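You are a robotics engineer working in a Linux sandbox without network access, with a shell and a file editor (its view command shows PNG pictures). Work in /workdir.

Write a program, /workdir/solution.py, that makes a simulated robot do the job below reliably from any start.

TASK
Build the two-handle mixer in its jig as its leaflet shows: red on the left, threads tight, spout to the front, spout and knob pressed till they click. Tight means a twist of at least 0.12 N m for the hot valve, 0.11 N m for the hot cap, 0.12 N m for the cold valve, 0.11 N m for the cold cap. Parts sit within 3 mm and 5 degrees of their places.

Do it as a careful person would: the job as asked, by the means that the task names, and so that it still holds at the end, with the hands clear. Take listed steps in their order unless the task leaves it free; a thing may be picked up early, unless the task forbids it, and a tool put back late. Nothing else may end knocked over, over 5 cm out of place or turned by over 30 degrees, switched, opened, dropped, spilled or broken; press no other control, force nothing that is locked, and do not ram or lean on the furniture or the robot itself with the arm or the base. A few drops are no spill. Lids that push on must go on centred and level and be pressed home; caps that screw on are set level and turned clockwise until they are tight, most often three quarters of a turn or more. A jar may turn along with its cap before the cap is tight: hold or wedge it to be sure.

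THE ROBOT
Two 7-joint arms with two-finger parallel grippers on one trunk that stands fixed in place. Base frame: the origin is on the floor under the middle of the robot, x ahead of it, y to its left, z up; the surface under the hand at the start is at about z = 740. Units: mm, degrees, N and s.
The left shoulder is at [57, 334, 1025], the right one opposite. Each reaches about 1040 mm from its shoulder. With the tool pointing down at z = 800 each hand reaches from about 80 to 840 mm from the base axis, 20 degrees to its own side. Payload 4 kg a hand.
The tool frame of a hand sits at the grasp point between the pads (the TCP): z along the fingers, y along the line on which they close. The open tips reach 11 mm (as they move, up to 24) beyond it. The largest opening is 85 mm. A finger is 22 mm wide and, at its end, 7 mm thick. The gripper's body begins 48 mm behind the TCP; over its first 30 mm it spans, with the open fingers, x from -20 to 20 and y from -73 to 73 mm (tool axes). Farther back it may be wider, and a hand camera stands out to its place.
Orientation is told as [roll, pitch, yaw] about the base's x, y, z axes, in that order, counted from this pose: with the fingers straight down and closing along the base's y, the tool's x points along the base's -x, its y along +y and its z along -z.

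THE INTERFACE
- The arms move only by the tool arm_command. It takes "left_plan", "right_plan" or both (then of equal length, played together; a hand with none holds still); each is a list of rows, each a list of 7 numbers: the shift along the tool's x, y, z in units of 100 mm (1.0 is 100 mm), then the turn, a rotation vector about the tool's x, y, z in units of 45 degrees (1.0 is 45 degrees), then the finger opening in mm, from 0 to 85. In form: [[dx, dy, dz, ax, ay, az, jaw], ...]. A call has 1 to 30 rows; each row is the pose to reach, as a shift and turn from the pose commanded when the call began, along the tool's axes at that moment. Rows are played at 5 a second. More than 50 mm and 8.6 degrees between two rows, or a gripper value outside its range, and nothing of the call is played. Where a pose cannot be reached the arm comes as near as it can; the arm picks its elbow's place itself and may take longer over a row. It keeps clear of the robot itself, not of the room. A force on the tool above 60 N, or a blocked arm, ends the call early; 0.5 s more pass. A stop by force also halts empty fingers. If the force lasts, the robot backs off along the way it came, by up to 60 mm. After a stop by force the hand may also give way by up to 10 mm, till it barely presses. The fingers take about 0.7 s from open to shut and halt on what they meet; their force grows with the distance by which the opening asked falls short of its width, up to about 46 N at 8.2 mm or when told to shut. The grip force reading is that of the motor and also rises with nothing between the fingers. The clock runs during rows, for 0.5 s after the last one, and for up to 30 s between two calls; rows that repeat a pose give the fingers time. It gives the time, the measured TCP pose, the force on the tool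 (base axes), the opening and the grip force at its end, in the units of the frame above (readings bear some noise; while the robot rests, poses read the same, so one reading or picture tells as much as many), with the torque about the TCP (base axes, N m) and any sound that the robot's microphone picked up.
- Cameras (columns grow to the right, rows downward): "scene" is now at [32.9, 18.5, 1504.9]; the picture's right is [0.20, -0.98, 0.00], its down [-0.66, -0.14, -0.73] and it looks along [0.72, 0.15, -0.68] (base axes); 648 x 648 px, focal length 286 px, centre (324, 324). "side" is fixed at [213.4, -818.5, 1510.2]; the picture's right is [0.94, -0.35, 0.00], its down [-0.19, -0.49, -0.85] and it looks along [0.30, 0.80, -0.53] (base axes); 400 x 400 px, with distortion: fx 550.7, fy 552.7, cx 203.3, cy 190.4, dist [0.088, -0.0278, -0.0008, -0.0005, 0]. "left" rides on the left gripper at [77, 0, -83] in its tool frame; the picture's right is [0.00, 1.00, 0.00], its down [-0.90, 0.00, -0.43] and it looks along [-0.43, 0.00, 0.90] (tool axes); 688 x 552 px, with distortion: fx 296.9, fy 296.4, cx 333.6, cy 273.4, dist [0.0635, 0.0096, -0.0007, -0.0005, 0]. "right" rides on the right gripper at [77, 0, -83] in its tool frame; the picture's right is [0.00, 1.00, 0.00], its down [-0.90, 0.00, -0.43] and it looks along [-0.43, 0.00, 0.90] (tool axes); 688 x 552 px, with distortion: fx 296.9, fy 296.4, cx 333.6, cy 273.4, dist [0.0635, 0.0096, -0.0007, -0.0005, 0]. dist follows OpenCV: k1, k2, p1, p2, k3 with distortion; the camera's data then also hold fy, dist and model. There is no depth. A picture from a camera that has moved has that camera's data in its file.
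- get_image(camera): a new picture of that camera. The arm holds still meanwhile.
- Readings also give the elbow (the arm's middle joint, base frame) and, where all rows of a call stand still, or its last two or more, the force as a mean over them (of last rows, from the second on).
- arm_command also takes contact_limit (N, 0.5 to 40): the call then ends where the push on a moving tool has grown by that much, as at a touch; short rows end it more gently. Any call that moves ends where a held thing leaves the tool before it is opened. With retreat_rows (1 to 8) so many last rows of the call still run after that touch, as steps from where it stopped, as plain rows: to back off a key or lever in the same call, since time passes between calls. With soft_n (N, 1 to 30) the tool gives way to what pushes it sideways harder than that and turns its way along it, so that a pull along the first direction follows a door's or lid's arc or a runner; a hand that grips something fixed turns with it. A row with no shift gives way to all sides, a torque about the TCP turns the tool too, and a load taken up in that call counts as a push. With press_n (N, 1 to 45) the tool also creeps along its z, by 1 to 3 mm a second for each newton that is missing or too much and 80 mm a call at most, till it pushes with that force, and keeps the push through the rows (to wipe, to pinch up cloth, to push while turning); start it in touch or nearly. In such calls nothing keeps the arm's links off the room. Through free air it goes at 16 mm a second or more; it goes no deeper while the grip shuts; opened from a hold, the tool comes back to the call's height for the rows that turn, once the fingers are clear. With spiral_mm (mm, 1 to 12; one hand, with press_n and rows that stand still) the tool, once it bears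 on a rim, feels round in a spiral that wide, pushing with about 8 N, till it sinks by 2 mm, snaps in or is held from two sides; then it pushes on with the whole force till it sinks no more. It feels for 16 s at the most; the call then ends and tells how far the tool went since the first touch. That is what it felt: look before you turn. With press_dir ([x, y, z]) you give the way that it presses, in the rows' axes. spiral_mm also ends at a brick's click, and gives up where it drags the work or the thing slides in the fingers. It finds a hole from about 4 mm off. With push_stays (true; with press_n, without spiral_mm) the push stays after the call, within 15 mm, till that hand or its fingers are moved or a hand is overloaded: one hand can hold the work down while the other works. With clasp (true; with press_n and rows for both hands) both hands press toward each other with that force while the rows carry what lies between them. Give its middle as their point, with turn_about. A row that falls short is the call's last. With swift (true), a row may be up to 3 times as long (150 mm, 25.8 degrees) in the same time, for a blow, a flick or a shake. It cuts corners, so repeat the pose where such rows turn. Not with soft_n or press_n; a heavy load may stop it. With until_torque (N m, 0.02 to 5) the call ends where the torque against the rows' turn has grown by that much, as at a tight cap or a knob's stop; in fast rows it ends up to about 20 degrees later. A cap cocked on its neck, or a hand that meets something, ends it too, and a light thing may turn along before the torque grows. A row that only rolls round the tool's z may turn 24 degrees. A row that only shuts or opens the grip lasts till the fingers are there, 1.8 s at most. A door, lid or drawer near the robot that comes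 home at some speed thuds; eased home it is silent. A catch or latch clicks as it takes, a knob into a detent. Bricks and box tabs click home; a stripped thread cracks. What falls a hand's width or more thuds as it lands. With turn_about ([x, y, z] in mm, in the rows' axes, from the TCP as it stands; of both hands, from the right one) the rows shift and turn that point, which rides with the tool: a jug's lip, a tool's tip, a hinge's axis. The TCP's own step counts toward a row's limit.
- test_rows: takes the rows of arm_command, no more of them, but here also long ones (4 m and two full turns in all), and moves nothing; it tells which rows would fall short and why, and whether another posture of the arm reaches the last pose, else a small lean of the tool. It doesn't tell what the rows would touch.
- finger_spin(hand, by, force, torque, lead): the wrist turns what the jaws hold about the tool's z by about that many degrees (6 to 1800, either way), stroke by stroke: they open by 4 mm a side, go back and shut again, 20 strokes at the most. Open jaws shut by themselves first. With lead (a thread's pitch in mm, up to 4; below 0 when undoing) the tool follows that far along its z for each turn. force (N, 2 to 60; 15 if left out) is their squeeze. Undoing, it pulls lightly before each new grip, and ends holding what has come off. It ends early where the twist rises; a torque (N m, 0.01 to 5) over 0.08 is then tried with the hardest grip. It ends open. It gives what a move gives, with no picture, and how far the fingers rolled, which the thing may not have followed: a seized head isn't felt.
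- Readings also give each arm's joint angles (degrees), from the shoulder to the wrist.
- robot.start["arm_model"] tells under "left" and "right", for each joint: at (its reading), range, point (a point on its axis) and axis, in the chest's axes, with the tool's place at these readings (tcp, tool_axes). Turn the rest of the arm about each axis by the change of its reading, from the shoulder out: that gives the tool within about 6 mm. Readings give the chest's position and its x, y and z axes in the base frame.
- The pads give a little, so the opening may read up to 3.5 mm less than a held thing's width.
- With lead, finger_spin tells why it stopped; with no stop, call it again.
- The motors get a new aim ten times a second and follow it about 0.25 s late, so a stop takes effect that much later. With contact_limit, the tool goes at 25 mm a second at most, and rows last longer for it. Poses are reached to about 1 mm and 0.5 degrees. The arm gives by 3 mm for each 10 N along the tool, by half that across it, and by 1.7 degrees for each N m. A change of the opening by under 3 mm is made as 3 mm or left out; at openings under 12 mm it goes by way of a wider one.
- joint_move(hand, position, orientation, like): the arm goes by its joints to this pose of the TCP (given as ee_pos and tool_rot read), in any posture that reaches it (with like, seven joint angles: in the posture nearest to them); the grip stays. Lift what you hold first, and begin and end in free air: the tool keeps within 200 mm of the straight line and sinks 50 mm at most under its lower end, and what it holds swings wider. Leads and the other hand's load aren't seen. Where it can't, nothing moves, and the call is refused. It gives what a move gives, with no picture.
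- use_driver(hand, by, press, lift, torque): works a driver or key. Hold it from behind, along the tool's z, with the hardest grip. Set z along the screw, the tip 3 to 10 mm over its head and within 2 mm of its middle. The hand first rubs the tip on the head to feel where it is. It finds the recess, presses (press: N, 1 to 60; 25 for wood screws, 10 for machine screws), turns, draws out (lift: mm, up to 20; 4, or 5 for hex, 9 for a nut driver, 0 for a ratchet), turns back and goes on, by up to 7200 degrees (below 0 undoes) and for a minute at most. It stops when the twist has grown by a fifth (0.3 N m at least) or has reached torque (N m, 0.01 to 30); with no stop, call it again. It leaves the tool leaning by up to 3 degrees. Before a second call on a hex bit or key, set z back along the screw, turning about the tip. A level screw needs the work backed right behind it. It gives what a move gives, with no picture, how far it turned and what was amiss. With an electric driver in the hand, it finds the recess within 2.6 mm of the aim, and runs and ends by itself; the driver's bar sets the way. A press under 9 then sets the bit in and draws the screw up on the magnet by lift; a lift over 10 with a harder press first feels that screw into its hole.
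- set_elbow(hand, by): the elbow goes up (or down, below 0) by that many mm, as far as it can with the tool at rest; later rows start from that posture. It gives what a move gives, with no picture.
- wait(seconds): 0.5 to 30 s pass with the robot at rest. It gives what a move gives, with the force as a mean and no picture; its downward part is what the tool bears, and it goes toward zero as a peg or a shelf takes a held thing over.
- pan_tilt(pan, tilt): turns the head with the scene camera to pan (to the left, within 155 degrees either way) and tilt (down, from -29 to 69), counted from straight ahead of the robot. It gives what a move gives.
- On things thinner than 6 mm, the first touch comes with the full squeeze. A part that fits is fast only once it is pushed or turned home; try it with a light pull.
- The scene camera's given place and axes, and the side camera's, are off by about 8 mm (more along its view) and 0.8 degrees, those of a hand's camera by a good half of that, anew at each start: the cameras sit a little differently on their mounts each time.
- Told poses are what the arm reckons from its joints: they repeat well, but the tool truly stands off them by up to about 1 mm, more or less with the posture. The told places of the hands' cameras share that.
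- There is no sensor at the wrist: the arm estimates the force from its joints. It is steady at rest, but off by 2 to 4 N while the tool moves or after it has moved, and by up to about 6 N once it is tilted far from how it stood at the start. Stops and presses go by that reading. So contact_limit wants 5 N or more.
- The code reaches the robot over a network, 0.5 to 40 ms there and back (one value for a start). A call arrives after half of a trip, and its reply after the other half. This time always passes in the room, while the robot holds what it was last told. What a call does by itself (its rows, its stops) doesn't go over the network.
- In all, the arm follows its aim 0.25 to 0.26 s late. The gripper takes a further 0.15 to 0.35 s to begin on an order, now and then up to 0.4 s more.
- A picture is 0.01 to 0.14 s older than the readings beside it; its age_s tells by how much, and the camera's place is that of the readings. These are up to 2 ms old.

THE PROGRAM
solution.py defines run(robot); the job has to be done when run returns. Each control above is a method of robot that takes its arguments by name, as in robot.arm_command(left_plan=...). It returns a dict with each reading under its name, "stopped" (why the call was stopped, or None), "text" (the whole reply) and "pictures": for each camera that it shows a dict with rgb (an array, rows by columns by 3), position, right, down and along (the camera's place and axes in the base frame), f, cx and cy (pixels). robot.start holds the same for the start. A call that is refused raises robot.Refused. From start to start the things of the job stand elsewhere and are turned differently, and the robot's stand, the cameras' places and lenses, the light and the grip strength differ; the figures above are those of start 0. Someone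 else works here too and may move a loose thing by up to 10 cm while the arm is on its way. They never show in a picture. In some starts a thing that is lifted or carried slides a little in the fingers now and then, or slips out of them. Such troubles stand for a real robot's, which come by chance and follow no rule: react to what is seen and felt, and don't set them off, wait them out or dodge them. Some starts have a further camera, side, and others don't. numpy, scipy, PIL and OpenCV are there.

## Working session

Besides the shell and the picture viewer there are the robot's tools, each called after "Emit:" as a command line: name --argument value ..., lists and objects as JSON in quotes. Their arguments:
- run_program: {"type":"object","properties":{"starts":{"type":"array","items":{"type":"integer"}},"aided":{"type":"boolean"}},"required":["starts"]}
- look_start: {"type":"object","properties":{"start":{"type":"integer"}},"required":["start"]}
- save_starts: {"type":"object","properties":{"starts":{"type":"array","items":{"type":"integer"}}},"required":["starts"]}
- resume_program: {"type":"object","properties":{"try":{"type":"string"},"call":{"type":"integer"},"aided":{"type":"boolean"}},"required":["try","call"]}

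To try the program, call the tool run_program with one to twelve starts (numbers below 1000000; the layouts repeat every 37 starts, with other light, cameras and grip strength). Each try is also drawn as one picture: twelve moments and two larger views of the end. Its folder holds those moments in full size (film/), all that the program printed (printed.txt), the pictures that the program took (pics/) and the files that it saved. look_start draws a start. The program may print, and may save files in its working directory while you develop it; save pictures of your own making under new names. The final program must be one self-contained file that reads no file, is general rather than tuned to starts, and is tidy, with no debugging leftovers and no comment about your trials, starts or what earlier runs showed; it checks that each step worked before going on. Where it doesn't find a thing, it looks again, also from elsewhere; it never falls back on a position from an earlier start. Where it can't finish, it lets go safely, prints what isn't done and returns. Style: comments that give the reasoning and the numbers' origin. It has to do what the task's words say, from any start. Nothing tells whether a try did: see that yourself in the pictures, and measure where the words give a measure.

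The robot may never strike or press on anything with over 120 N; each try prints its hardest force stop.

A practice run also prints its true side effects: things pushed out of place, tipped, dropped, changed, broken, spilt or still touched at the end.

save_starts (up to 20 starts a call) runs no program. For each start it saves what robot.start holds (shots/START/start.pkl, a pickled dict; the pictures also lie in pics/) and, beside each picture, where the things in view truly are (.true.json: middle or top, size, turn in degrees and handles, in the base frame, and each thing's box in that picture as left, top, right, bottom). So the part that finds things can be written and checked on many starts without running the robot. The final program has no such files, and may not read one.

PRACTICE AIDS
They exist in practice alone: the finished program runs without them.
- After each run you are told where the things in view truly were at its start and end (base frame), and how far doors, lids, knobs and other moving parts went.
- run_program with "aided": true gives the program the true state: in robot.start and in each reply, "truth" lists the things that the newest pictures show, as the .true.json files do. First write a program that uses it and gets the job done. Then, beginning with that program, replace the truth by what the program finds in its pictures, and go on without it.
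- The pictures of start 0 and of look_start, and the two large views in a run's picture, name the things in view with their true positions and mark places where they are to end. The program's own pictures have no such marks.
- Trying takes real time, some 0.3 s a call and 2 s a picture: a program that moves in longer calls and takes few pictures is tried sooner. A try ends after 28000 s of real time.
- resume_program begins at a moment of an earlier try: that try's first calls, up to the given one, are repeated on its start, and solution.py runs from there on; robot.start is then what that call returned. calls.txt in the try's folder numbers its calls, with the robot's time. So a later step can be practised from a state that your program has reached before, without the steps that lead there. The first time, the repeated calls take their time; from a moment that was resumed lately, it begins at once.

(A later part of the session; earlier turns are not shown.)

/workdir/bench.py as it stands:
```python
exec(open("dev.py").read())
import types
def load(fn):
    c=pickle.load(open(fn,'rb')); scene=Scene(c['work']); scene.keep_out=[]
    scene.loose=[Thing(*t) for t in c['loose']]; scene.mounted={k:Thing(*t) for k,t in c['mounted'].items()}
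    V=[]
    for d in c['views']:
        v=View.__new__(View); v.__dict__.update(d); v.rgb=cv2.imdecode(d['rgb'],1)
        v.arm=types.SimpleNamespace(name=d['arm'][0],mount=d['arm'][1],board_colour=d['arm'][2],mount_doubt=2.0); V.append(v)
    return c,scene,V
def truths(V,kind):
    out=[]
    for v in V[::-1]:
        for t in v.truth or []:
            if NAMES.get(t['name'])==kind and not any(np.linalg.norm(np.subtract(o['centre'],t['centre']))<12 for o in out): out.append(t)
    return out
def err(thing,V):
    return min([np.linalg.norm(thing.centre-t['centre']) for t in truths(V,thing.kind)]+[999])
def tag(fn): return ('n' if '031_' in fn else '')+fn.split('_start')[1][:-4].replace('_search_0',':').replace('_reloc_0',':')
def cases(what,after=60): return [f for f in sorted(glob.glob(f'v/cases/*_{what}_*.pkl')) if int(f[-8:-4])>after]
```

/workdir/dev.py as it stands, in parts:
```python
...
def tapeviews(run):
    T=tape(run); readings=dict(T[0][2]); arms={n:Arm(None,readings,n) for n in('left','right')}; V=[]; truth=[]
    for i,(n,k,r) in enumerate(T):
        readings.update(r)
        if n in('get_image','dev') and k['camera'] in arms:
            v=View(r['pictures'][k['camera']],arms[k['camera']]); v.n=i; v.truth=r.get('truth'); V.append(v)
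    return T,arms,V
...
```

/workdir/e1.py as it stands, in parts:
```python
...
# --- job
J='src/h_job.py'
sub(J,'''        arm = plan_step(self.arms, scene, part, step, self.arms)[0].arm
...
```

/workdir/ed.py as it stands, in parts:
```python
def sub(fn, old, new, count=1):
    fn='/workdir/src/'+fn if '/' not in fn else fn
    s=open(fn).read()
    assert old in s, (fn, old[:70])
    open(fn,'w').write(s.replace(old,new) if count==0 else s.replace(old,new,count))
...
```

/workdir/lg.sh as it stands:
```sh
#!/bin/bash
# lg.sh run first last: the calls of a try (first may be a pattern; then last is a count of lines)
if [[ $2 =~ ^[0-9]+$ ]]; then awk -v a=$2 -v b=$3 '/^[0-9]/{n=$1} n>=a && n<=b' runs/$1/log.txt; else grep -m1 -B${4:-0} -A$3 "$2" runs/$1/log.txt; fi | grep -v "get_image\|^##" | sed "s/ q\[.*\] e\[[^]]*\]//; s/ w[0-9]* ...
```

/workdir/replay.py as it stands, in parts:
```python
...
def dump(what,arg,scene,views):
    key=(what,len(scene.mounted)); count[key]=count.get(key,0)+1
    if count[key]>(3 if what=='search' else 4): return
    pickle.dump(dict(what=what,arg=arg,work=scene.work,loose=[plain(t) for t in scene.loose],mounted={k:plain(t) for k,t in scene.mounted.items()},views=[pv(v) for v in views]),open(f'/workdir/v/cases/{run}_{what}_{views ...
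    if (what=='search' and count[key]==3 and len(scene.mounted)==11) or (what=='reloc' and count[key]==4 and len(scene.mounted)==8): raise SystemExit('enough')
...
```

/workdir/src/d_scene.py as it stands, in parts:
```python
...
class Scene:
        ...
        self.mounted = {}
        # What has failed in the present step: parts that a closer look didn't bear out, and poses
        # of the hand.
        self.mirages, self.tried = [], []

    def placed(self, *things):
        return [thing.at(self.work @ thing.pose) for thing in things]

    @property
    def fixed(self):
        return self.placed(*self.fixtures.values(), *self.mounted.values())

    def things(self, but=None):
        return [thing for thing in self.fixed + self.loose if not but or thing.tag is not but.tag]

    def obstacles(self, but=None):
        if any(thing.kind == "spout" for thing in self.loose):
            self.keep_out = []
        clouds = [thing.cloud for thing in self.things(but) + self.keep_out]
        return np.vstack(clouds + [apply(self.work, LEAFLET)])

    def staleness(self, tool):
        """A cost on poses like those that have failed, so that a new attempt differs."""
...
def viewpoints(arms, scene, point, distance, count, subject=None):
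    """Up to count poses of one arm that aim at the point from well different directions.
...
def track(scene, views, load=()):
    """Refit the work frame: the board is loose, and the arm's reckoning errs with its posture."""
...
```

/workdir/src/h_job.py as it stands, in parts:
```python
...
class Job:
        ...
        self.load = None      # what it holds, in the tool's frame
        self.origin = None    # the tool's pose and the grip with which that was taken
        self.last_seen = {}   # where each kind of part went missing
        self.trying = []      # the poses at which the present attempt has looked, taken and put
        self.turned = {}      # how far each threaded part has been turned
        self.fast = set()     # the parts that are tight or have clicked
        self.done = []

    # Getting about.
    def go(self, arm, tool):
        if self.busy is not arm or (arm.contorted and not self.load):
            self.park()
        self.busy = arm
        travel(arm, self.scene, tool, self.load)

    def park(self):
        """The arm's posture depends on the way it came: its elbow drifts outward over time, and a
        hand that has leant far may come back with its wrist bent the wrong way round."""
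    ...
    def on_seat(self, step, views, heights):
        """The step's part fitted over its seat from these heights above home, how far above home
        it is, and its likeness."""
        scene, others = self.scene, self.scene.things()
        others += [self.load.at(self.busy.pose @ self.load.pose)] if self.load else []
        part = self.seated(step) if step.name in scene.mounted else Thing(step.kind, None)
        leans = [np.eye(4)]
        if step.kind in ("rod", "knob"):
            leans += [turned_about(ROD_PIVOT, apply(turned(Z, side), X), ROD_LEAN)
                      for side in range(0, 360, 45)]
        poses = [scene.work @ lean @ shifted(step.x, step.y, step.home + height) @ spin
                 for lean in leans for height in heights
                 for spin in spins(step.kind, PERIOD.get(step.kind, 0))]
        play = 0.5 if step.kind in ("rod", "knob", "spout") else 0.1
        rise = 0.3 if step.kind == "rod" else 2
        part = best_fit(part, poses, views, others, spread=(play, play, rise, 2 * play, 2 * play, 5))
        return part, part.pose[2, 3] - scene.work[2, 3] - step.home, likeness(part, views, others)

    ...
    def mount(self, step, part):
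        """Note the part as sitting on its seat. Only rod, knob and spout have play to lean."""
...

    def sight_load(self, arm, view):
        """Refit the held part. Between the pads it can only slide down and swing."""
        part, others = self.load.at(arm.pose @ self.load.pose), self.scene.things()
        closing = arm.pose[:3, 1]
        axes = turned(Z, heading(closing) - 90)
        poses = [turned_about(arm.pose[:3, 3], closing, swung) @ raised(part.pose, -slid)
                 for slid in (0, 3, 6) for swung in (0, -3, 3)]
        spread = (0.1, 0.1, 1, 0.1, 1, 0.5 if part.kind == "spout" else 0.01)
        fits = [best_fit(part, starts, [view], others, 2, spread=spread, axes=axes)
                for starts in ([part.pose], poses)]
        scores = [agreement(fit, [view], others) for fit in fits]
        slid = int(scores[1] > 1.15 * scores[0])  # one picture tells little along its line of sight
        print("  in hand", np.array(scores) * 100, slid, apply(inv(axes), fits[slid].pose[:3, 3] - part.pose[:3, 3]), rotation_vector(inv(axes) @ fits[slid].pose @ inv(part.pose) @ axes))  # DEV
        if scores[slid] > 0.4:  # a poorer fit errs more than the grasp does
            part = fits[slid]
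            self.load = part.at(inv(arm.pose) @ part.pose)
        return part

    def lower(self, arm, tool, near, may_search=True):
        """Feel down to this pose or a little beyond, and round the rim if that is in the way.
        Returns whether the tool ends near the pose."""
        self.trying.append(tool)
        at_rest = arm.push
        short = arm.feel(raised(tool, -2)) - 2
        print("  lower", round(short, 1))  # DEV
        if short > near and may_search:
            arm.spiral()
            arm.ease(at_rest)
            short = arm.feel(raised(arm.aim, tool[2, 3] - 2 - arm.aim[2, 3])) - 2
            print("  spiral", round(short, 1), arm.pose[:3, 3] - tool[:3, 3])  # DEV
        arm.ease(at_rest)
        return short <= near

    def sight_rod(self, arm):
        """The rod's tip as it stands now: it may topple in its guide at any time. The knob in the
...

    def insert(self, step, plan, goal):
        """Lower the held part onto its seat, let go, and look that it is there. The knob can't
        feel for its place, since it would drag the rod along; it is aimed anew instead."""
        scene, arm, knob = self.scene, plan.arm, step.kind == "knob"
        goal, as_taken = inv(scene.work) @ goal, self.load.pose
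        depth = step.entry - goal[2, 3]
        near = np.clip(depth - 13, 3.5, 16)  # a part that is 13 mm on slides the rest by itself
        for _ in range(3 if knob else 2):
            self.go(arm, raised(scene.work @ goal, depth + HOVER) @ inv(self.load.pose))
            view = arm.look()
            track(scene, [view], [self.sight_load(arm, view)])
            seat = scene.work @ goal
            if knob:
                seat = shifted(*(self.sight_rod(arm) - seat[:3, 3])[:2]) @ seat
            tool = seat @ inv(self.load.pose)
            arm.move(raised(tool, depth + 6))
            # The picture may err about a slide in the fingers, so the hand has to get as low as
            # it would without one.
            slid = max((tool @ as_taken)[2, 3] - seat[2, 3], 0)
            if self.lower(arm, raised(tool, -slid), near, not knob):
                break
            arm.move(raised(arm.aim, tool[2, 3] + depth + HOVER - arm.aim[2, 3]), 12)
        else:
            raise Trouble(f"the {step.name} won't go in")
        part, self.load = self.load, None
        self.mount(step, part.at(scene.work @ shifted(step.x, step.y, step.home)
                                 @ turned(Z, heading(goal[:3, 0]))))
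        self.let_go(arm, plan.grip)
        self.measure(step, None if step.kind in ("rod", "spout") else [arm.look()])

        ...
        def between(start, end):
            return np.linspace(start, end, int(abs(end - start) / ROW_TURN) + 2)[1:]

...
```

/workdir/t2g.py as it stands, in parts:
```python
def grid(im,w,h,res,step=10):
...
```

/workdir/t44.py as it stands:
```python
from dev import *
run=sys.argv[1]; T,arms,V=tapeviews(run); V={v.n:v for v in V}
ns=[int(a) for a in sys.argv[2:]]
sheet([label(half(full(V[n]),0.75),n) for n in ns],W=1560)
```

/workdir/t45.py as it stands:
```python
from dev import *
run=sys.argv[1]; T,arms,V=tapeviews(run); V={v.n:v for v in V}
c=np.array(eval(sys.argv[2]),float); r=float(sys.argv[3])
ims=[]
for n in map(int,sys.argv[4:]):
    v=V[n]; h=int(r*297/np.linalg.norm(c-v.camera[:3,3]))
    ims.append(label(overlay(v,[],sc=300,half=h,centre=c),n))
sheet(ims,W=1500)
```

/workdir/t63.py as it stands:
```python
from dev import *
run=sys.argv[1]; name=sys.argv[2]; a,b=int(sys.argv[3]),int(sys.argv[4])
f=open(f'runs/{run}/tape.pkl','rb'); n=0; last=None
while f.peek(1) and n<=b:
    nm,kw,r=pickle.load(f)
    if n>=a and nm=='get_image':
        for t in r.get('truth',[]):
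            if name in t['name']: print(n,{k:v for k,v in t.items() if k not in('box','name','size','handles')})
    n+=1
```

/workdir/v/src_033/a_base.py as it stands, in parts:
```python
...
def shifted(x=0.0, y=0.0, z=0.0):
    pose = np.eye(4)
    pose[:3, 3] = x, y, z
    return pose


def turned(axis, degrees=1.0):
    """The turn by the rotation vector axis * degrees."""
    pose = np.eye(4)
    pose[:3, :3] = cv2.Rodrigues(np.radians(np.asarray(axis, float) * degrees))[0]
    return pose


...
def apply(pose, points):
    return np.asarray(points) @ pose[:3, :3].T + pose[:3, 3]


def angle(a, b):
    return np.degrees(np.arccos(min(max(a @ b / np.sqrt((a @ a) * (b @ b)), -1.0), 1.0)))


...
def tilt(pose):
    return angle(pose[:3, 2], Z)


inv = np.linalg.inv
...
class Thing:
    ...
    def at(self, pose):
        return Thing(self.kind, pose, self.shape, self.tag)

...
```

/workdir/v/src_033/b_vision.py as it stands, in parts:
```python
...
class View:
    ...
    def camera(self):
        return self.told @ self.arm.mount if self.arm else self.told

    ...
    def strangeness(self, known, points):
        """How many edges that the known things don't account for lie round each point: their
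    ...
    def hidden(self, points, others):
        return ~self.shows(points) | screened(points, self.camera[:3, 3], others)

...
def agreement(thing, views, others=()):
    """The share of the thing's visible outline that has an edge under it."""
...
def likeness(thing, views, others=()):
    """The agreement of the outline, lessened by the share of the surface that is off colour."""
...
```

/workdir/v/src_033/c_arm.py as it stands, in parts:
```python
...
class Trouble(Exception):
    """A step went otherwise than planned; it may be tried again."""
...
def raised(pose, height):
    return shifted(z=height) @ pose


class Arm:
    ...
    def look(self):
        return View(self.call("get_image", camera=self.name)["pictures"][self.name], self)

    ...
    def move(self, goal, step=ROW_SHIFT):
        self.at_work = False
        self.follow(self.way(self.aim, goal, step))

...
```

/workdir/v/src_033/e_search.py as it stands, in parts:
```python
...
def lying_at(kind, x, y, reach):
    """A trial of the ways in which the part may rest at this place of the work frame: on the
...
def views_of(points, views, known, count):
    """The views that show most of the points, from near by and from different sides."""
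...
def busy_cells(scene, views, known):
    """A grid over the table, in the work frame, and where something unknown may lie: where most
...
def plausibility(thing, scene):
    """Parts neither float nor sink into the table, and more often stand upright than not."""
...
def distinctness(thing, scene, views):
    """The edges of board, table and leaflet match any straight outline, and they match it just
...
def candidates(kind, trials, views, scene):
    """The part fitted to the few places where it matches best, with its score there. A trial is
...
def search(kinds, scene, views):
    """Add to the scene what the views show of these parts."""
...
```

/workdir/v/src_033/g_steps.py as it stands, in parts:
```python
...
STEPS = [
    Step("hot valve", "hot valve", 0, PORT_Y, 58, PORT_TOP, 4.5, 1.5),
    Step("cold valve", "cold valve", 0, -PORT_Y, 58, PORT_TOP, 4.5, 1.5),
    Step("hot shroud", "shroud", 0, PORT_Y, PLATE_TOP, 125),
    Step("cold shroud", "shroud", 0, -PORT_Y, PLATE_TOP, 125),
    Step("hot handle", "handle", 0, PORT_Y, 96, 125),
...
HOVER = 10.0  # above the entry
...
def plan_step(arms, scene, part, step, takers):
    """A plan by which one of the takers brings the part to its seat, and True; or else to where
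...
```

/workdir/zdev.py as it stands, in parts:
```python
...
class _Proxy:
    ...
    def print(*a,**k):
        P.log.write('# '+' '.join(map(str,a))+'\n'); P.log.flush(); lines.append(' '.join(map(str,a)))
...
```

```bash
cd /workdir && cat > /tmp/p.py <<'E'
from ed import *
between('src/h_job.py','    def sight_load(self, arm, view):','    def lower(self','')
between('src/h_job.py','    def insert(self, step, plan, goal):','        part, self.load = self.load, None\n        self.mount(step, part.at(scene.work','''    def insert(self, step, plan, goal):
        """Lower the held part onto its seat, let go, and look that it is there. Two parts can't
        feel round for their places: the knob would drag the rod along, so it is aimed anew, and
        the rod would swing in the pads, so it is tried at six points round the first."""
        scene, arm, goal = self.scene, plan.arm, inv(self.scene.work) @ goal
        depth = step.entry - goal[2, 3]
        near = np.clip(depth - 13, 3.5, 16)  # a part that is 13 mm on slides the rest by itself
        for attempt in range({"knob": 3, "rod": 7}.get(step.kind, 2)):
            self.go(arm, raised(scene.work @ goal, depth + HOVER) @ inv(self.load.pose))
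            track(scene, [arm.look()], self.held)
            seat = scene.work @ goal
            if step.kind == "knob":
                seat = shifted(*(self.sight_rod(arm) - seat[:3, 3])[:2]) @ seat
            if step.kind == "rod" and attempt:  # its guide catches it from 1.5 mm off
                seat = shifted(*apply(turned(Z, 60 * attempt), 2.5 * X)) @ seat
            tool = seat @ inv(self.load.pose)
            arm.move(raised(tool, depth + HOVER - 2))
            if self.lower(arm, tool, near, step.kind not in ("knob", "rod")):
                break
            arm.move(raised(arm.aim, tool[2, 3] + depth + HOVER - arm.aim[2, 3]), 12)
        else:
            raise Trouble(f"the {step.name} won't go in")
''')
sub('src/h_job.py','''        scene, others = self.scene, self.scene.things()
        others += [self.load.at(self.busy.pose @ self.load.pose)] if self.load else []
''','''        scene, others = self.scene, self.scene.things() + self.held
''')
sub('src/h_job.py','''    # Getting about.
''','''    @property
    def held(self):
        """What the hand holds, in the base frame, as a list of one or none."""
        return [self.load.at(self.busy.pose @ self.load.pose)] if self.load else []

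    # Getting about.
''')
E
python /tmp/p.py; grep -n "best_fit" src/*.py; ./lg.sh 033_start11 "DROP hot cap" 60 | cut -c1-110; python t63.py 033_start11 "hot cap" 300 533 | head
```

```text
src/e_search.py:126:    return best_fit(Thing("spout", None), poses[np.argsort(-scores)[:20]], views, known,
src/e_search.py:157:                thing = best_fit(thing, [way @ shifted(z=slid) for way in ways for slid in range(-9, 10)],
src/e_search.py:166:            fit = best_fit(thing, tipped, near, known, spread=(3, 3, 3, 8, 8, 8))
src/e_search.py:239:def best_fit(thing, poses, views, others, most=4, **how):
src/h_job.py:155:        part = best_fit(part, poses, views, others, spread=(play, play, rise, 2 * play, 2 * play, 5))
# DROP hot cap 11 27 [-107.8 153.1 170.2]
# hot cap: the part slipped out of the fingers
331 R c1 [512.5,179.6,920.9] [38.3,-10.6,-56.8] F[2.0,-1.7,-3.0] T0.32 g14.0 
332 R c5 [488.1,170.6,951.1] [38.3,-10.6,-56.7] F[1.6,-0.2,-3.3] T0.0 g14.0 
333 R c21 [339.9,-430.5,991.1] [0.0,0.1,180.0] F[-0.4,0.8,-3.6] T0.1 g14.0 
334 L c17 [444.9,137.8,921.5] [-16.7,-19.1,73.8] F[-0.7,1.4,1.3] T0.0 g85.2 
336 L c26 [512.4,180.1,940.2] [-0.1,-0.3,-108.9] F[-0.2,0.4,-0.3] T0.04 g85.2 
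338 L c11 [468.2,293.2,895.7] [-4.0,-40.1,-62.1] F[1.1,1.0,-1.5] T-0.25 g85.2 
# hot cap: the hot cap isn't where it was
340 L c1 [468.3,293.2,895.5] [-3.9,-40.0,-62.2] F[0.9,1.0,-1.6] T-0.23 g85.2 
341 L c4 [459.1,318.0,926.1] [-3.8,-40.0,-62.2] F[0.0,0.3,-2.6] T0.13 g85.2 
342 L c30 [416.4,149.4,900.9] [-32.9,-0.6,108.6] F[-0.5,0.9,1.3] T-0.11 g85.2 
343 L c6 [407.4,116.5,895.8] [-28.1,-29.3,78.8] F[-0.6,-0.5,1.4] T0.21 g85.2 
345 L c11 [512.4,178.9,940.1] [0.1,0.0,116.3] F[0.6,-0.3,-1.4] T-0.02 g85.2 
347 L c20 [483.0,254.9,921.4] [16.7,-19.1,-111.4] F[1.3,0.1,-1.3] T-0.27 g85.2 
# hot cap: the hot cap isn't where it was
349 L c1 [483.1,254.6,921.8] [16.8,-19.0,-111.6] F[1.3,0.0,-1.3] T-0.28 g85.2 
350 L c5 [477.7,270.5,958.4] [16.8,-18.9,-111.6] F[-0.1,1.6,-1.9] T0.05 g85.2 
351 L c30 [418.0,138.1,904.9] [-20.2,-27.9,63.3] F[0.1,-0.3,0.8] T0.07 g85.2 
352 L c5 [407.6,116.1,895.4] [4.5,-39.8,24.4] F[-0.2,-0.4,2.0] T-0.11 g85.2 
354 L c11 [512.5,179.6,939.9] [0.1,0.1,71.3] F[-0.1,-1.2,-1.0] T0.03 g85.2 
356 L c20 [482.9,254.6,922.2] [24.9,-2.0,-154.4] F[1.4,0.4,-1.0] T-0.13 g85.2 
358 L c21 [454.5,242.9,921.7] [-16.8,-18.9,88.5] F[0.3,-0.6,0.4] T0.05 g85.2 
360 L c21 [511.0,300.4,940.6] [0.2,-0.1,-139.2] F[0.3,-1.7,-1.2] T0.05 g85.2 
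# hot cap: the hot cap isn't where it was
362 L c1 [510.8,300.0,940.7] [0.2,-0.1,-139.3] F[0.1,-1.9,-1.1] T0.05 g85.2 
363 L c5 [510.2,300.2,980.3] [0.3,-0.1,-139.3] F[0.2,-2.5,-1.3] T-0.21 g85.2 
364 L c17 [442.9,137.8,922.1] [-24.9,-2.2,116.4] F[0.6,1.6,1.2] T-0.02 g85.2 
366 L c15 [512.8,179.5,939.4] [-0.3,0.1,-153.8] F[-0.3,-2.4,0.5] T-0.04 g85.2 
368 L c15 [483.6,254.8,921.9] [-2.2,-25.0,-63.3] F[-0.6,1.2,-2.2] T0.01 g85.2 
370 L c30 [460.3,245.4,922.0] [-16.4,-7.8,95.4] F[-0.4,0.0,1.4] T-0.16 g85.2 
371 L c8 [454.2,242.6,921.8] [2.5,-24.8,39.8] F[-1.1,-1.2,0.5] T0.13 g85.2 
373 L c30 [507.5,296.0,939.4] [0.9,1.6,-108.4] F[-1.1,-0.3,-1.6] T0.06 g85.2 
374 L c2 [510.1,299.9,939.8] [-0.3,-0.3,-94.4] F[0.0,-0.7,-1.4] T0.03 g85.2 
376 L c21 [490.9,49.8,939.4] [0.1,0.0,101.6] F[-0.7,0.2,0.0] T-0.01 g85.2 
378 L c21 [480.5,129.6,922.6] [16.7,-18.9,-125.8] F[0.7,0.9,-1.3] T-0.21 g85.2 
380 L c13 [655.9,95.2,939.3] [-0.1,-0.2,158.1] F[0.7,0.3,0.6] T-0.02 g85.2 
382 L c15 [630.2,171.2,922.6] [16.8,-18.6,-114.4] F[1.6,-0.7,-0.8] T-0.13 g85.2 
384 L c27 [340.2,200.7,939.6] [-0.3,0.0,64.3] F[0.4,-1.9,-0.3] T0.09 g85.2 
386 L c23 [341.0,199.9,940.0] [0.0,-0.2,-115.4] F[-0.4,-1.2,-0.4] T0.01 g85.2 
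300 {'centre': [464.0, 247.0, 752.0], 'yaw': -92.0, 'tilt': 89, 'foot_top_z': [735.0, 769.0]}
306 {'centre': [464.0, 247.0, 752.0], 'yaw': -92.0, 'tilt': 89, 'foot_top_z': [735.0, 769.0]}
315 {'centre': [464.0, 247.0, 752.0], 'yaw': -92.0, 'tilt': 89, 'foot_top_z': [735.0, 769.0]}
317 {'centre': [464.0, 247.0, 752.0], 'yaw': -92.0, 'tilt': 89, 'foot_top_z': [735.0, 769.0]}
319 {'centre': [464.0, 247.0, 752.0], 'yaw': -92.0, 'tilt': 89, 'foot_top_z': [735.0, 769.0]}
321 {'centre': [464.0, 247.0, 752.0], 'yaw': -92.0, 'tilt': 89, 'foot_top_z': [735.0, 769.0]}
335 {'centre': [290.0, 251.0, 752.0], 'yaw': -38.0, 'tilt': 87, 'foot_top_z': [736.0, 767.0]}
337 {'centre': [290.0, 251.0, 752.0], 'yaw': -38.0, 'tilt': 87, 'foot_top_z': [736.0, 767.0]}
339 {'centre': [290.0, 251.0, 752.0], 'yaw': -38.0, 'tilt': 87, 'foot_top_z': [736.0, 767.0]}
344 {'centre': [290.0, 251.0, 752.0], 'yaw': -38.0, 'tilt': 87, 'foot_top_z': [736.0, 767.0]}Exception ignored on flushing sys.stdout:
BrokenPipeError: [Errno 32] Broken pipe
```

```bash
cd /workdir && cat src/e_search.py
```

```text
# ------------------------------------------------------------------------------------------
# Finding the parts.
# ------------------------------------------------------------------------------------------
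CELL = 20.0
# The turn about its axis after which a part looks the same; the round ones aren't listed.
PERIOD = {"hot valve": 60, "cold valve": 60, "handle": 90, "spout": 360}
# How each part can lie on a level top, as turns from upright. Ring and handles are the
# same both ways up.
UPRIGHT, ON_SIDE, UPSIDE_DOWN = np.eye(4), turned(Y, 90), turned(Y, 180)
LIES = {
    "hot valve": [UPRIGHT, ON_SIDE],
    "cold valve": [UPRIGHT, ON_SIDE],
    "shroud": [UPRIGHT, turned(Y, 95), UPSIDE_DOWN],
    "handle": [UPRIGHT, ON_SIDE @ turned(Z, 45)],
    "hot cap": [UPRIGHT, ON_SIDE, UPSIDE_DOWN],
    "cold cap": [UPRIGHT, ON_SIDE, UPSIDE_DOWN],
    "lying rod": [turned(Y, 88)],
    "knob": [UPRIGHT, ON_SIDE, UPSIDE_DOWN],
    "ring": [UPRIGHT, ON_SIDE],
    "stem": [turned(Y, 80), turned(Y, 93), turned(Y, 103)],
}
# Where a part stands if it is in its holder; the spout's weight tips it by the holder's play.
STANDS = {"hot valve": (0, HOT_HOLDER), "cold valve": (0, COLD_HOLDER), "rod": (0, ROD_STAND),
          "spout": (3, SPOUT_STAND)}
# A ring that falls on a cap slides down to the handle's arms.
PERCHES = {"ring": [shifted(0, y, 111.5) for y in (PORT_Y, -PORT_Y)]}
LIKELY = 0.25  # a part scores 0.35 to 0.8 at its true pose, and under 0.25 on clutter


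def spins(kind, period):
    """Turns about z so close together that no point of the part moves by more than 6 mm."""
    count = int(period / min(20, np.degrees(6 / SHAPES[kind].radius))) + 1
    return np.array([turned(Z, period * k / count) for k in range(count)])


@cache
def attitudes(kind, tip=(0, 0, 0)):
    """The part in all its lies and headings and then tipped by a rotation vector, with its
    centre over the origin and its lowest point at z = 0."""
    shape = SHAPES[kind]
    poses = np.array([turned(tip) @ spin @ lie @ shifted(*-shape.centre) for lie in LIES[kind]
                      for spin in spins(kind, PERIOD.get(kind, 0) if abs(lie[2, 2]) > 0.9 else 360)])
    poses[:, 2, 3] = -(poses[:, 2, :3] @ shape.cloud.T).min(1)
    return poses


def on_body(x, y):
    return (abs(x) < 25) & (abs(y) < 85)


def lying_at(kind, x, y, reach):
    """A trial of the ways in which the part may rest at this place of the work frame: on the
    board, the body or the table, or leaning on the board's edge or a peg. A fallen spout's bend
    may lean on anything, but its stem lies about level, so that is what is sought."""
    kind = {"spout": "stem", "rod": "lying rod"}.get(kind, kind)
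    inside = np.r_[(x, y) - BOARD_LOW, BOARD_HIGH - (x, y)]
    outward = np.array([-X, -Y, X, Y])[inside.argmin()]
    options = [(PLATE_TOP * on_body(x, y), (0, 0, 0))] * bool(inside.min() > -CELL)
    options += [(-BOARD_THICKNESS, (0, 0, 0))] * bool(inside.min() < CELL)
    if abs(inside.min()) < SHAPES[kind].radius + CELL / 2 and kind != "stem":
        options += [(-BOARD_THICKNESS, tuple(tip * np.cross(Z, outward))) for tip in (12, 24, 36)]
    if kind == "handle" and np.hypot(x - PEG_X, abs(y) - PEG_Y) < 2 * CELL:
        options += [(0, tuple(apply(turned(Z, side), 28 * X))) for side in range(0, 360, 45)]
    poses = np.concatenate([shifted(x, y, z) @ attitudes(kind, tip) for z, tip in options])
    return kind, poses, reach


def views_of(points, views, known, count):
    """The views that show most of the points, from near by and from different sides."""
    middle, costs = points.mean(0), {}
    for view in views:
        if view.shows(points).mean() > 0.5:
            lost = view.hidden(points, known).mean()
            if lost < 0.5:
                costs[view] = np.linalg.norm(view.camera[:3, 3] - middle) + 600 * lost
    rays, chosen = {view: view.camera[:3, 3] - middle for view in costs}, []
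    while costs and len(chosen) < count:
        chosen.append(min(costs, key=lambda view: costs[view] + sum(
            150 * np.exp(-(angle(rays[view], rays[other]) / 20) ** 2) for other in chosen)))
        del costs[chosen[-1]]
    return chosen


def busy_cells(scene, views, known):
    """A grid over the table, in the work frame, and where something unknown may lie: where most
    views show it, and on the body, whose own edges would hide it."""
    grid = np.moveaxis(np.mgrid[-400:201:CELL, -600:601:CELL, 5:6], 0, -1)[:, :, 0]
    points = apply(scene.work, grid.reshape(-1, 3))
    strange = np.full((len(views), len(points)), np.inf)
    for row, view in zip(strange, views):
        seen = (~view.hidden(points, known)
                & (np.linalg.norm(points - view.camera[:3, 3], axis=1) < 480))
        row[seen] = view.strangeness(known + scene.placed(scene.board), points[seen])
    count = np.isfinite(strange).sum(0)
    most = np.sort(strange, 0)[count // 3, np.arange(len(points))]  # a third may be in shadow
    busy = ((count > 1) & (most > 0.4)).reshape(grid.shape[:2])
    return grid, busy | on_body(grid[..., 0], grid[..., 1])


def plausibility(thing, scene):
    """Parts neither float nor sink into the table, and more often stand upright than not."""
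    cloud = thing.cloud
    floor = scene.floor(cloud, margin=-2)
    gap = (cloud[:, 2] - floor).min()
    if gap > 3:
        gap = min(gap, cKDTree(scene.obstacles(thing)).query(cloud)[0].min() - 1.5)
    return np.exp(-(gap / 6) ** 2) * (1.1 if tilt(thing.pose) < 50 else 1.0)


def distinctness(thing, scene, views):
    """The edges of board, table and leaflet match any straight outline, and they match it just
    as well farther along. Returns the share of the agreement that belongs to this one place."""
    others, steps = scene.things(), 1.4 * thing.shape.radius * scene.work[:3, :2].T
    beside = max(np.mean([agreement(thing.at(shifted(*way * step) @ thing.pose), views, others)
                          for way in (1, -1)]) for step in steps)
    return 1 - beside / max(agreement(thing, views, others), beside, 0.01)


def spout_on(stem, views, known):
    """The spout that goes with a stem, of which only the brass spigot is sure."""
    swings = [turned_about(15 * Z, (a, b, 0)) for a in range(-16, 17, 4) for b in range(-16, 17, 4)]
    poses = (stem.pose @ np.array(swings)[:, None] @ spins("spout", 360)).reshape(-1, 4, 4)
    scores, poses = slide(SHAPES["spout"], poses, views, 2)
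    return best_fit(Thing("spout", None), poses[np.argsort(-scores)[:20]], views, known,
                    spread=(3, 3, 3, 8, 8, 8))


def candidates(kind, trials, views, scene):
    """The part fitted to the few places where it matches best, with its score there. A trial is
    the name of a shape, its poses round one place of the work frame, and how far to slide them."""
    known, rough = scene.things(), []

    def rating(thing, near):
        return (likeness(thing, near, known) * plausibility(thing, scene)
                * distinctness(thing, scene, near))

    for name, poses, reach in trials:
        shape, poses = SHAPES[name], scene.work @ poses
        near = views_of(np.vstack([apply(pose, shape.sample[k::8]) for k, pose in enumerate(
            poses[np.linspace(0, len(poses) - 1, 8).astype(int)])]), views, known, 3)
        if len(near) > 1:
            scores, poses = slide(shape, poses, near, reach)
            rough += [(scores[k], Thing(kind, poses[k], shape), near) for k in np.argsort(-scores)[:3]]
    tried, found = [], []
    for score, thing, near in sorted(rough, key=lambda entry: -entry[0]):
        close = [other for other in tried if np.linalg.norm(other.centre - thing.centre) < 15]
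        if score > 0.1 and len(tried) < (4 if kind == "spout" else 24) and len(close) < 3:
            tried.append(thing)
            near = views_of(thing.sample, views, known, 4) or near
            thing = refine(thing, near, known, (3, 3, 2, 8, 8, 8))
            if thing.shape is SHAPES["stem"]:
                thing = spout_on(thing, near, known)
            elif thing.shape is SHAPES["lying rod"]:  # only its ends tell where along it lies
                ways = (thing.pose, thing.pose @ turned_about(thing.shape.centre, X, 180))
                thing = best_fit(thing, [way @ shifted(z=slid) for way in ways for slid in range(-9, 10)],
                                 near, known, spread=(2, 2, 2, 2, 2, 2), reaches=(2, 1.5))
            found.append((rating(thing, near), thing, near))
    # A part that fits only so-so may be propped up on something.
    found.sort(key=lambda entry: -entry[0])
    for score, thing, near in found[:2]:
        for _ in range(2 * (0.1 < score < 0.45)):
            tipped = [raised(turned_about(thing.centre, apply(turned(Z, side), X), 14) @ thing.pose, 2)
                      for side in range(0, 360, 45)]
            fit = best_fit(thing, tipped, near, known, spread=(3, 3, 3, 8, 8, 8))
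            score, thing = max((score, thing), (rating(fit, near), fit), key=lambda pair: pair[0])
        found.append((score, thing, near))
    return [(score, thing) for score, thing, _ in found]


def overlap(a, b):
    """The share of the smaller thing that lies in or right at the other."""
    small, large = sorted((a, b), key=lambda thing: len(thing.shape.cloud))
    return (cKDTree(large.cloud).query(small.cloud, distance_upper_bound=3)[0] < 3).mean()


def search(kinds, scene, views):
    """Add to the scene what the views show of these parts."""
    missing = list(kinds)

    def doubt(thing):
        """The body's chrome suggests parts that aren't there, and they seldom stay on it."""
        return 1.5 * on_body(*apply(inv(scene.work), thing.centre)[:2]) + sum(
            other.kind == thing.kind and np.linalg.norm(other.centre - thing.centre) < 25
            for other in scene.mirages)

    def adopt(trials, enough):
        found = [(score * 0.7 ** doubt(thing), thing) for kind in trials
                 for score, thing in candidates(kind, trials[kind], views, scene)]
        for score, thing in sorted(found, key=lambda pair: -pair[0]):
            parts = scene.loose + scene.placed(*scene.mounted.values())
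            if (score > enough and thing.kind in missing
                    and all(overlap(thing, other) < 0.2 for other in parts)):
                scene.loose.append(thing)
                missing.remove(thing.kind)

    def places(kind):
        near = ndimage.maximum_filter(busy, 1 + 2 * int(SHAPES[kind].radius / 2 / CELL))
        return ([lying_at(kind, x, y, CELL / 2) for x, y, _ in grid[near]]
                + [(kind, pose[None], 6) for pose in PERCHES.get(kind, [])])

    adopt({kind: [(kind, shifted(*place) @ turned(Z, start) @ spins(kind, 30) @ turned(Y, droop), 2)
                   for start in range(0, PERIOD.get(kind, 30), 30)]
           for kind, (droop, place) in STANDS.items() if kind in missing}, 0.75 * LIKELY)
    grid, busy = busy_cells(scene, views, scene.things())
    adopt({kind: places(kind) for kind in missing}, LIKELY)


def settled(part, scene):
    """A part that seems to lean by a few degrees, the error of its fit, stands flat: leaning on
    the board's edge or on a peg, it would lean by 12 or more. A rod lies on its foot and collar."""
    axis = part.pose[:3, 2] * np.sign(part.pose[2, 2])
    if part.shape is SHAPES["lying rod"]:
        seen = apply(part.pose, [0 * Z, 83 * Z])
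        drops = seen[:, 2] - scene.floor(seen) - (2.5, 5)
        foot, collar = seen - np.outer(drops * (drops < 8), Z)
        level = turned_about(foot, rotation_vector(swing(part.pose[:3, 2], collar - foot)))
        return part.at(level @ shifted(*foot - seen[0]) @ part.pose)
    if part.kind in ("rod", "spout") or angle(axis, Z) > 7:
        return part
    return part.at(turned_about(part.centre, rotation_vector(swing(axis, Z))) @ part.pose)


def relocate(part, scene, views):
    """The part as close views show it, if it is still about where it was; else None."""
    x, y, _ = apply(inv(scene.work), part.centre)
    scene.loose.remove(part)
    trials = [(part.kind, inv(scene.work) @ part.pose[None], 4), lying_at(part.kind, x, y, 6)]
    score, found = max(candidates(part.kind, trials, views, scene), key=lambda pair: pair[0],
                       default=(0, None))
    if score > 0.8 * LIKELY:
        scene.loose.append(settled(found, scene))
        return scene.loose[-1]
    scene.mirages.append(part)
    return None


def best_fit(thing, poses, views, others, most=4, **how):
    """The thing refined from whichever of the most promising poses ends best."""
    poses = sorted(poses, key=lambda pose: -agreement(thing.at(pose), views, others))[:most]
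    fits = [refine(thing.at(pose), views, others, **how) for pose in poses]
    return max(fits, key=lambda fit: agreement(fit, views, others))
```

```bash
cd /workdir && python t63.py 033_start11 "hot cap" 370 533 | awk '{printf "%s ",$1}'; echo; python t44.py 033_start11 339 385 387 | tail -3; cat t51.py t52.py
```

```text
372 375 377 379 381 383 385 387 389 391 393 395 397 399 401 404 407 409 412 414 417 419 421 423 425 427 429 431 436 438 440 444 446 448 453 455 457 459 461 465 467 469 471 473 475 477 479 481 483 485 487 489 491 493 495 497 499 501 504 506 509 511 514 516 518 520 522 524 526 528 
exec(open("bench.py").read())
sel=sys.argv[1:]
for i,fn in enumerate(cases('search')):
    if (sel[0] in '01' and i%2!=int(sel[0])) or (sel[0] not in '01' and tag(fn) not in sel): continue
    c,scene,V=load(fn); t0=time.time(); n=len(scene.loose); search(c['arg'],scene,V)
    E=[round(err(t,V)) for t in scene.loose[n:]]
    if c['arg'] and (not E or max(E)>3 or 'spout' in c['arg']): print(tag(fn),c['arg'],len(V),[(e,*np.round(apply(inv(scene.work),t.centre)).astype(int),round(tilt(t.pose))) for e,t in zip(E,scene.loose[n:])],[t['centre'] for t in truths(V,c['arg'][0])],f'{time.time()-t0:.0f}s',flush=True)
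exec(open("bench.py").read())
c0=candidates
def candidates(kind,trials,views,scene):
    F=c0(kind,trials,views,scene); out=[]
    for s,t in sorted(F,key=lambda p:-p[0])[:4]: out.append((round(s,2),round(err(t,views)),round(tilt(t.pose)),np.round(apply(inv(scene.work),t.centre)).astype(int).tolist()))
    if out: print('  ',kind,out)
    return F
for fn in cases('search')+cases('reloc',0):
    if ('S' if 'search' in fn else 'R')+tag(fn) not in sys.argv[1:]: continue
    c,scene,V=load(fn); print(tag(fn),[(t['centre'],t['tilt']) for t in truths(V,c['arg'][0])])
    if c['what']=='search': search(c['arg'],scene,V)
    else: relocate(min(scene.loose,key=lambda t:np.abs(t.pose-c['arg'][1]).max()),scene,V)
    if tag(fn)=='5:621':
        t=Thing('ring',shifted(700,98,861)); k=scene.things(); print([round(v.hidden(t.sample,k).mean(),2) for v in V]); t=refine(t,V,k); print(t.centre,[round(f,2) for f in (agreement(t,V,k),likeness(t,V,k),plausibility(t,scene),distinctness(t,scene,V))],[round(overlap(t,o),2) for o in scene.placed(*scene.mounted.values())])
```

View /workdir/v/a.png

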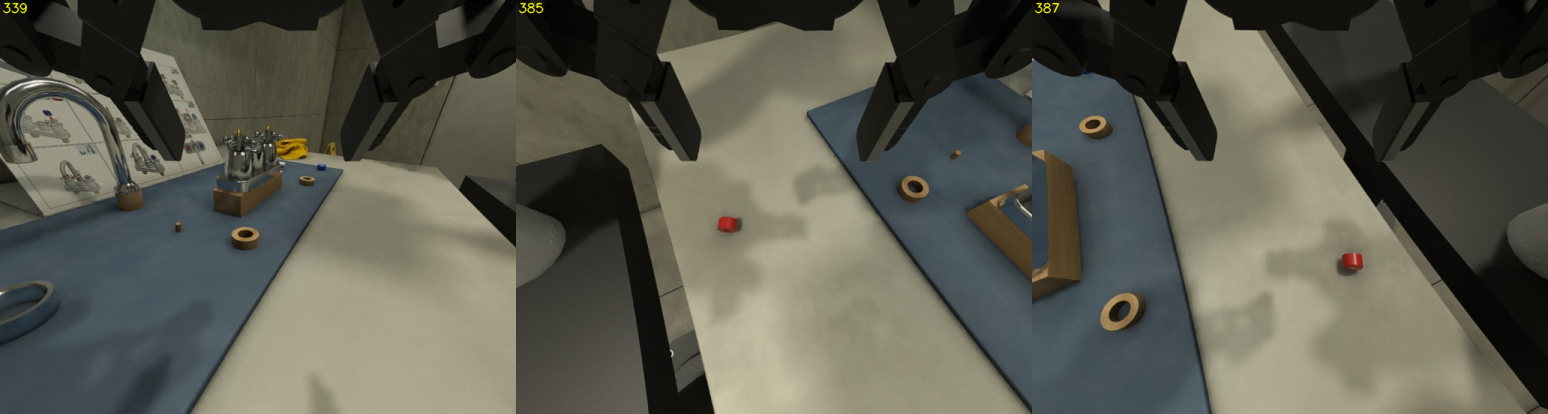

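```bash
cd /workdir && cat bench.py && sed -i "s/if count\[key\]>(3 if what=='search' else 4): return/if count[key]>(int(os.environ.get('N',3)) if what=='search' else 4): return/" replay.py && (N=10 timeout 560 python replay.py 033_start11 > /tmp/r11.txt 2>&1 & N=4 timeout 560 python replay.py 033_start13 > /tmp/r13.txt 2>&1; wait); ls v/cases | grep 033
```

```text
exec(open("dev.py").read())
import types
def load(fn):
    c=pickle.load(open(fn,'rb')); scene=Scene(c['work']); scene.keep_out=[]
    scene.loose=[Thing(*t) for t in c['loose']]; scene.mounted={k:Thing(*t) for k,t in c['mounted'].items()}
    V=[]
    for d in c['views']:
        v=View.__new__(View); v.__dict__.update(d); v.rgb=cv2.imdecode(d['rgb'],1)
        v.arm=types.SimpleNamespace(name=d['arm'][0],mount=d['arm'][1],board_colour=d['arm'][2],mount_doubt=2.0); V.append(v)
    return c,scene,V
def truths(V,kind):
    out=[]
    for v in V[::-1]:
        for t in v.truth or []:
            if NAMES.get(t['name'])==kind and not any(np.linalg.norm(np.subtract(o['centre'],t['centre']))<12 for o in out): out.append(t)
    return out
def err(thing,V):
    return min([np.linalg.norm(thing.centre-t['centre']) for t in truths(V,thing.kind)]+[999])
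def tag(fn): return ('n' if '031_' in fn else '')+fn.split('_start')[1][:-4].replace('_search_0',':').replace('_reloc_0',':')
def cases(what,after=60): return [f for f in sorted(glob.glob(f'v/cases/*_{what}_*.pkl')) if int(f[-8:-4])>after]
030_start17_reloc_0332.pkl
030_start3_reloc_0336.pkl
030_start3_search_0332.pkl
030_start5_reloc_0331.pkl
031_start1_reloc_0330.pkl
031_start8_reloc_0334.pkl
031_start8_search_0330.pkl
033_start11_reloc_0051.pkl
033_start11_reloc_0114.pkl
033_start11_reloc_0137.pkl
033_start11_reloc_0176.pkl
033_start11_reloc_0235.pkl
033_start11_reloc_0256.pkl
033_start11_reloc_0277.pkl
033_start11_reloc_0298.pkl
033_start11_reloc_0319.pkl
033_start11_search_0047.pkl
033_start11_search_0133.pkl
033_start11_search_0151.pkl
033_start11_search_0155.pkl
033_start11_search_0159.pkl
033_start11_search_0163.pkl
033_start11_search_0167.pkl
033_start11_search_0172.pkl
033_start11_search_0339.pkl
033_start13_reloc_0051.pkl
033_start13_reloc_0076.pkl
033_start13_reloc_0131.pkl
033_start13_reloc_0199.pkl
033_start13_reloc_0220.pkl
033_start13_reloc_0242.pkl
033_start13_reloc_0265.pkl
033_start13_reloc_0287.pkl
033_start13_reloc_0310.pkl
033_start13_reloc_0332.pkl
033_start13_reloc_0355.pkl
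033_start13_reloc_0414.pkl
033_start13_reloc_0435.pkl
033_start13_reloc_0509.pkl
033_start13_reloc_0532.pkl
033_start13_reloc_0564.pkl
033_start13_search_0047.pkl
033_start13_search_0072.pkl
033_start13_search_0261.pkl
033_start13_search_0306.pkl
033_start13_search_0351.pkl
033_start13_search_0430.pkl
033_start13_search_0552.pkl
033_start13_search_0556.pkl
033_start13_search_0560.pkl
033_start13_search_0572.pkl
```

```bash
cd /workdir; tail -3 /tmp/r11.txt | cut -c1-200; tail -5 /tmp/rp_033_start11/log.txt | cut -c1-150; cat > t66.py <<'E'
exec(open("bench.py").read())
c,scene,V0=load('v/cases/033_start11_search_0339.pkl')
T,arms,V=tapeviews('033_start11'); V={v.n:v for v in V}
for v in V0: arms[v.arm.name].mount,arms[v.arm.name].board_colour,arms[v.arm.name].mount_doubt=v.arm.mount,v.arm.board_colour,2.0
views=[V[n] for n in (375,377,379,381,383,385,387)]
known=scene.things(); grid,busy=busy_cells(scene,views,known)
p=apply(inv(scene.work),(290,251,752)); print(p,[g[:2].tolist() for g in grid[busy] if np.linalg.norm((g-p)[:2])<60])
pts=np.array([[290,251,755.]])
print([(v.n,bool(v.hidden(pts,known)[0]),round(np.linalg.norm(pts[0]-v.camera[:3,3])),v.strangeness(known,pts).round(2)) for v in views])
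F=candidates('hot cap',[lying_at('hot cap',-300,200,10),lying_at('hot cap',-320,200,10)],views,scene)
for s,t in F[:5]:
    near=views_of(t.sample,views,known,4)
    print(round(s,2),t.centre,round(tilt(t.pose)),[v.n for v in near],[round(f,2) for f in (agreement(t,near,known),likeness(t,near,known),plausibility(t,scene),distinctness(t,scene,near))])
n=len(scene.loose); search(['hot cap'],scene,views); print([t.centre for t in scene.loose[n:]])
E
python t66.py
```

```text
refused 342 [0.039, -0.032, -0.072, -0.001, 0.045, 0.129, 85.0]
refused 342 [-0.222, -0.019, -0.265, 0.0, 0.0, 0.0, 85.0]
Not done: hot cap, cold cap, rod, knob, ring, spout. | cpu 167s 425MB

# Stopped: list index out of range.
340 t792.5 w169 L arm_c1  [468.3,293.2,895.5] [-3.9,-40.0,-62.2] F[0.9,1.0,-1.6] T-0.23 g85.2 q[-28,28,-5,119,-54,49,-50] e[232,426,1396] 
341 t793.8 w169 L arm_c4  [459.1,318.0,926.1] [-3.8,-40.0,-62.2] F[0.0,0.3,-2.6] T0.13 g85.2 q[-30,24,-2,117,-50,56,-53] e[207,421,1408] 
# Not done: hot cap, cold cap, rod, knob, ring, spout.
[-310.54  201.13    2.  ] [[-360.0, 180.0], [-360.0, 200.0], [-360.0, 220.0], [-320.0, 180.0], [-320.0, 200.0], [-320.0, 220.0], [-300.0, 180.0], [-300.0, 200.0], [-300.0, 220.0], [-280.0, 200.0]]
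[(375, False, 374, array([4.3])), (377, True, 445, array([2.16])), (379, True, 317, array([0.])), (381, True, 548, array([3.14])), (383, True, 420, array([0.])), (385, False, 297, array([4.4])), (387, False, 283, array([5.07]))]
0.61 [289.53 250.18 751.2 ] 88 [387, 385, 375] [0.67, 0.67, 0.97, 0.94]
0.61 [289.53 250.19 751.2 ] 88 [387, 385, 375] [0.67, 0.67, 0.97, 0.94]
0.6 [289.64 250.17 751.29] 88 [387, 385, 375] [0.66, 0.66, 0.97, 0.94]
0.61 [289.53 250.18 751.2 ] 88 [387, 385, 375] [0.67, 0.67, 0.97, 0.94]
0.61 [289.53 250.19 751.2 ] 88 [387, 385, 375] [0.67, 0.67, 0.97, 0.94]
[array([289.53, 250.18, 751.2 ])]
```

```bash
cd /workdir && cat >> t66.py <<'E'
part=scene.loose[-1]; A=list(arms.values()); st=STEPS[6]
for ar in (A,A[:1],A[1:]):
    plan,direct=plan_step(A,scene,part,st,ar); print(plan and (plan.arm.name,round(plan.cost,1),direct,round(angle((plan.take@plan.grasp)[:3,2],-Z))), len(viewpoints(ar,scene,part.centre,45+part.shape.radius,2,part)))
E
python t66.py | tail -3; ./lg.sh 033_start13 "DROP knob" 30 | cut -c1-100 | grep -v "^[0-9]"; python t63.py 033_start13 "rod knob" 545 575 | tail -2; python t45.py 033_start13 "(702,50,830)" 45 552 556 560 572
```

```text
('left', 6.0, True, 48) 2
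('left', 6.0, True, 48) 0
('right', 7.9, True, 8) 2
# DROP knob 13 14 [ 33.8 -23.7 170.8]
# knob: the part slipped out of the fingers
# knob: the knob isn't where it was
572 {'centre': [702.0, 50.0, 816.0], 'yaw': -14.0, 'tilt': 180, 'foot_top_z': [806.0, 826.0]}
574 {'centre': [702.0, 50.0, 816.0], 'yaw': -14.0, 'tilt': 180, 'foot_top_z': [806.0, 826.0]}
```

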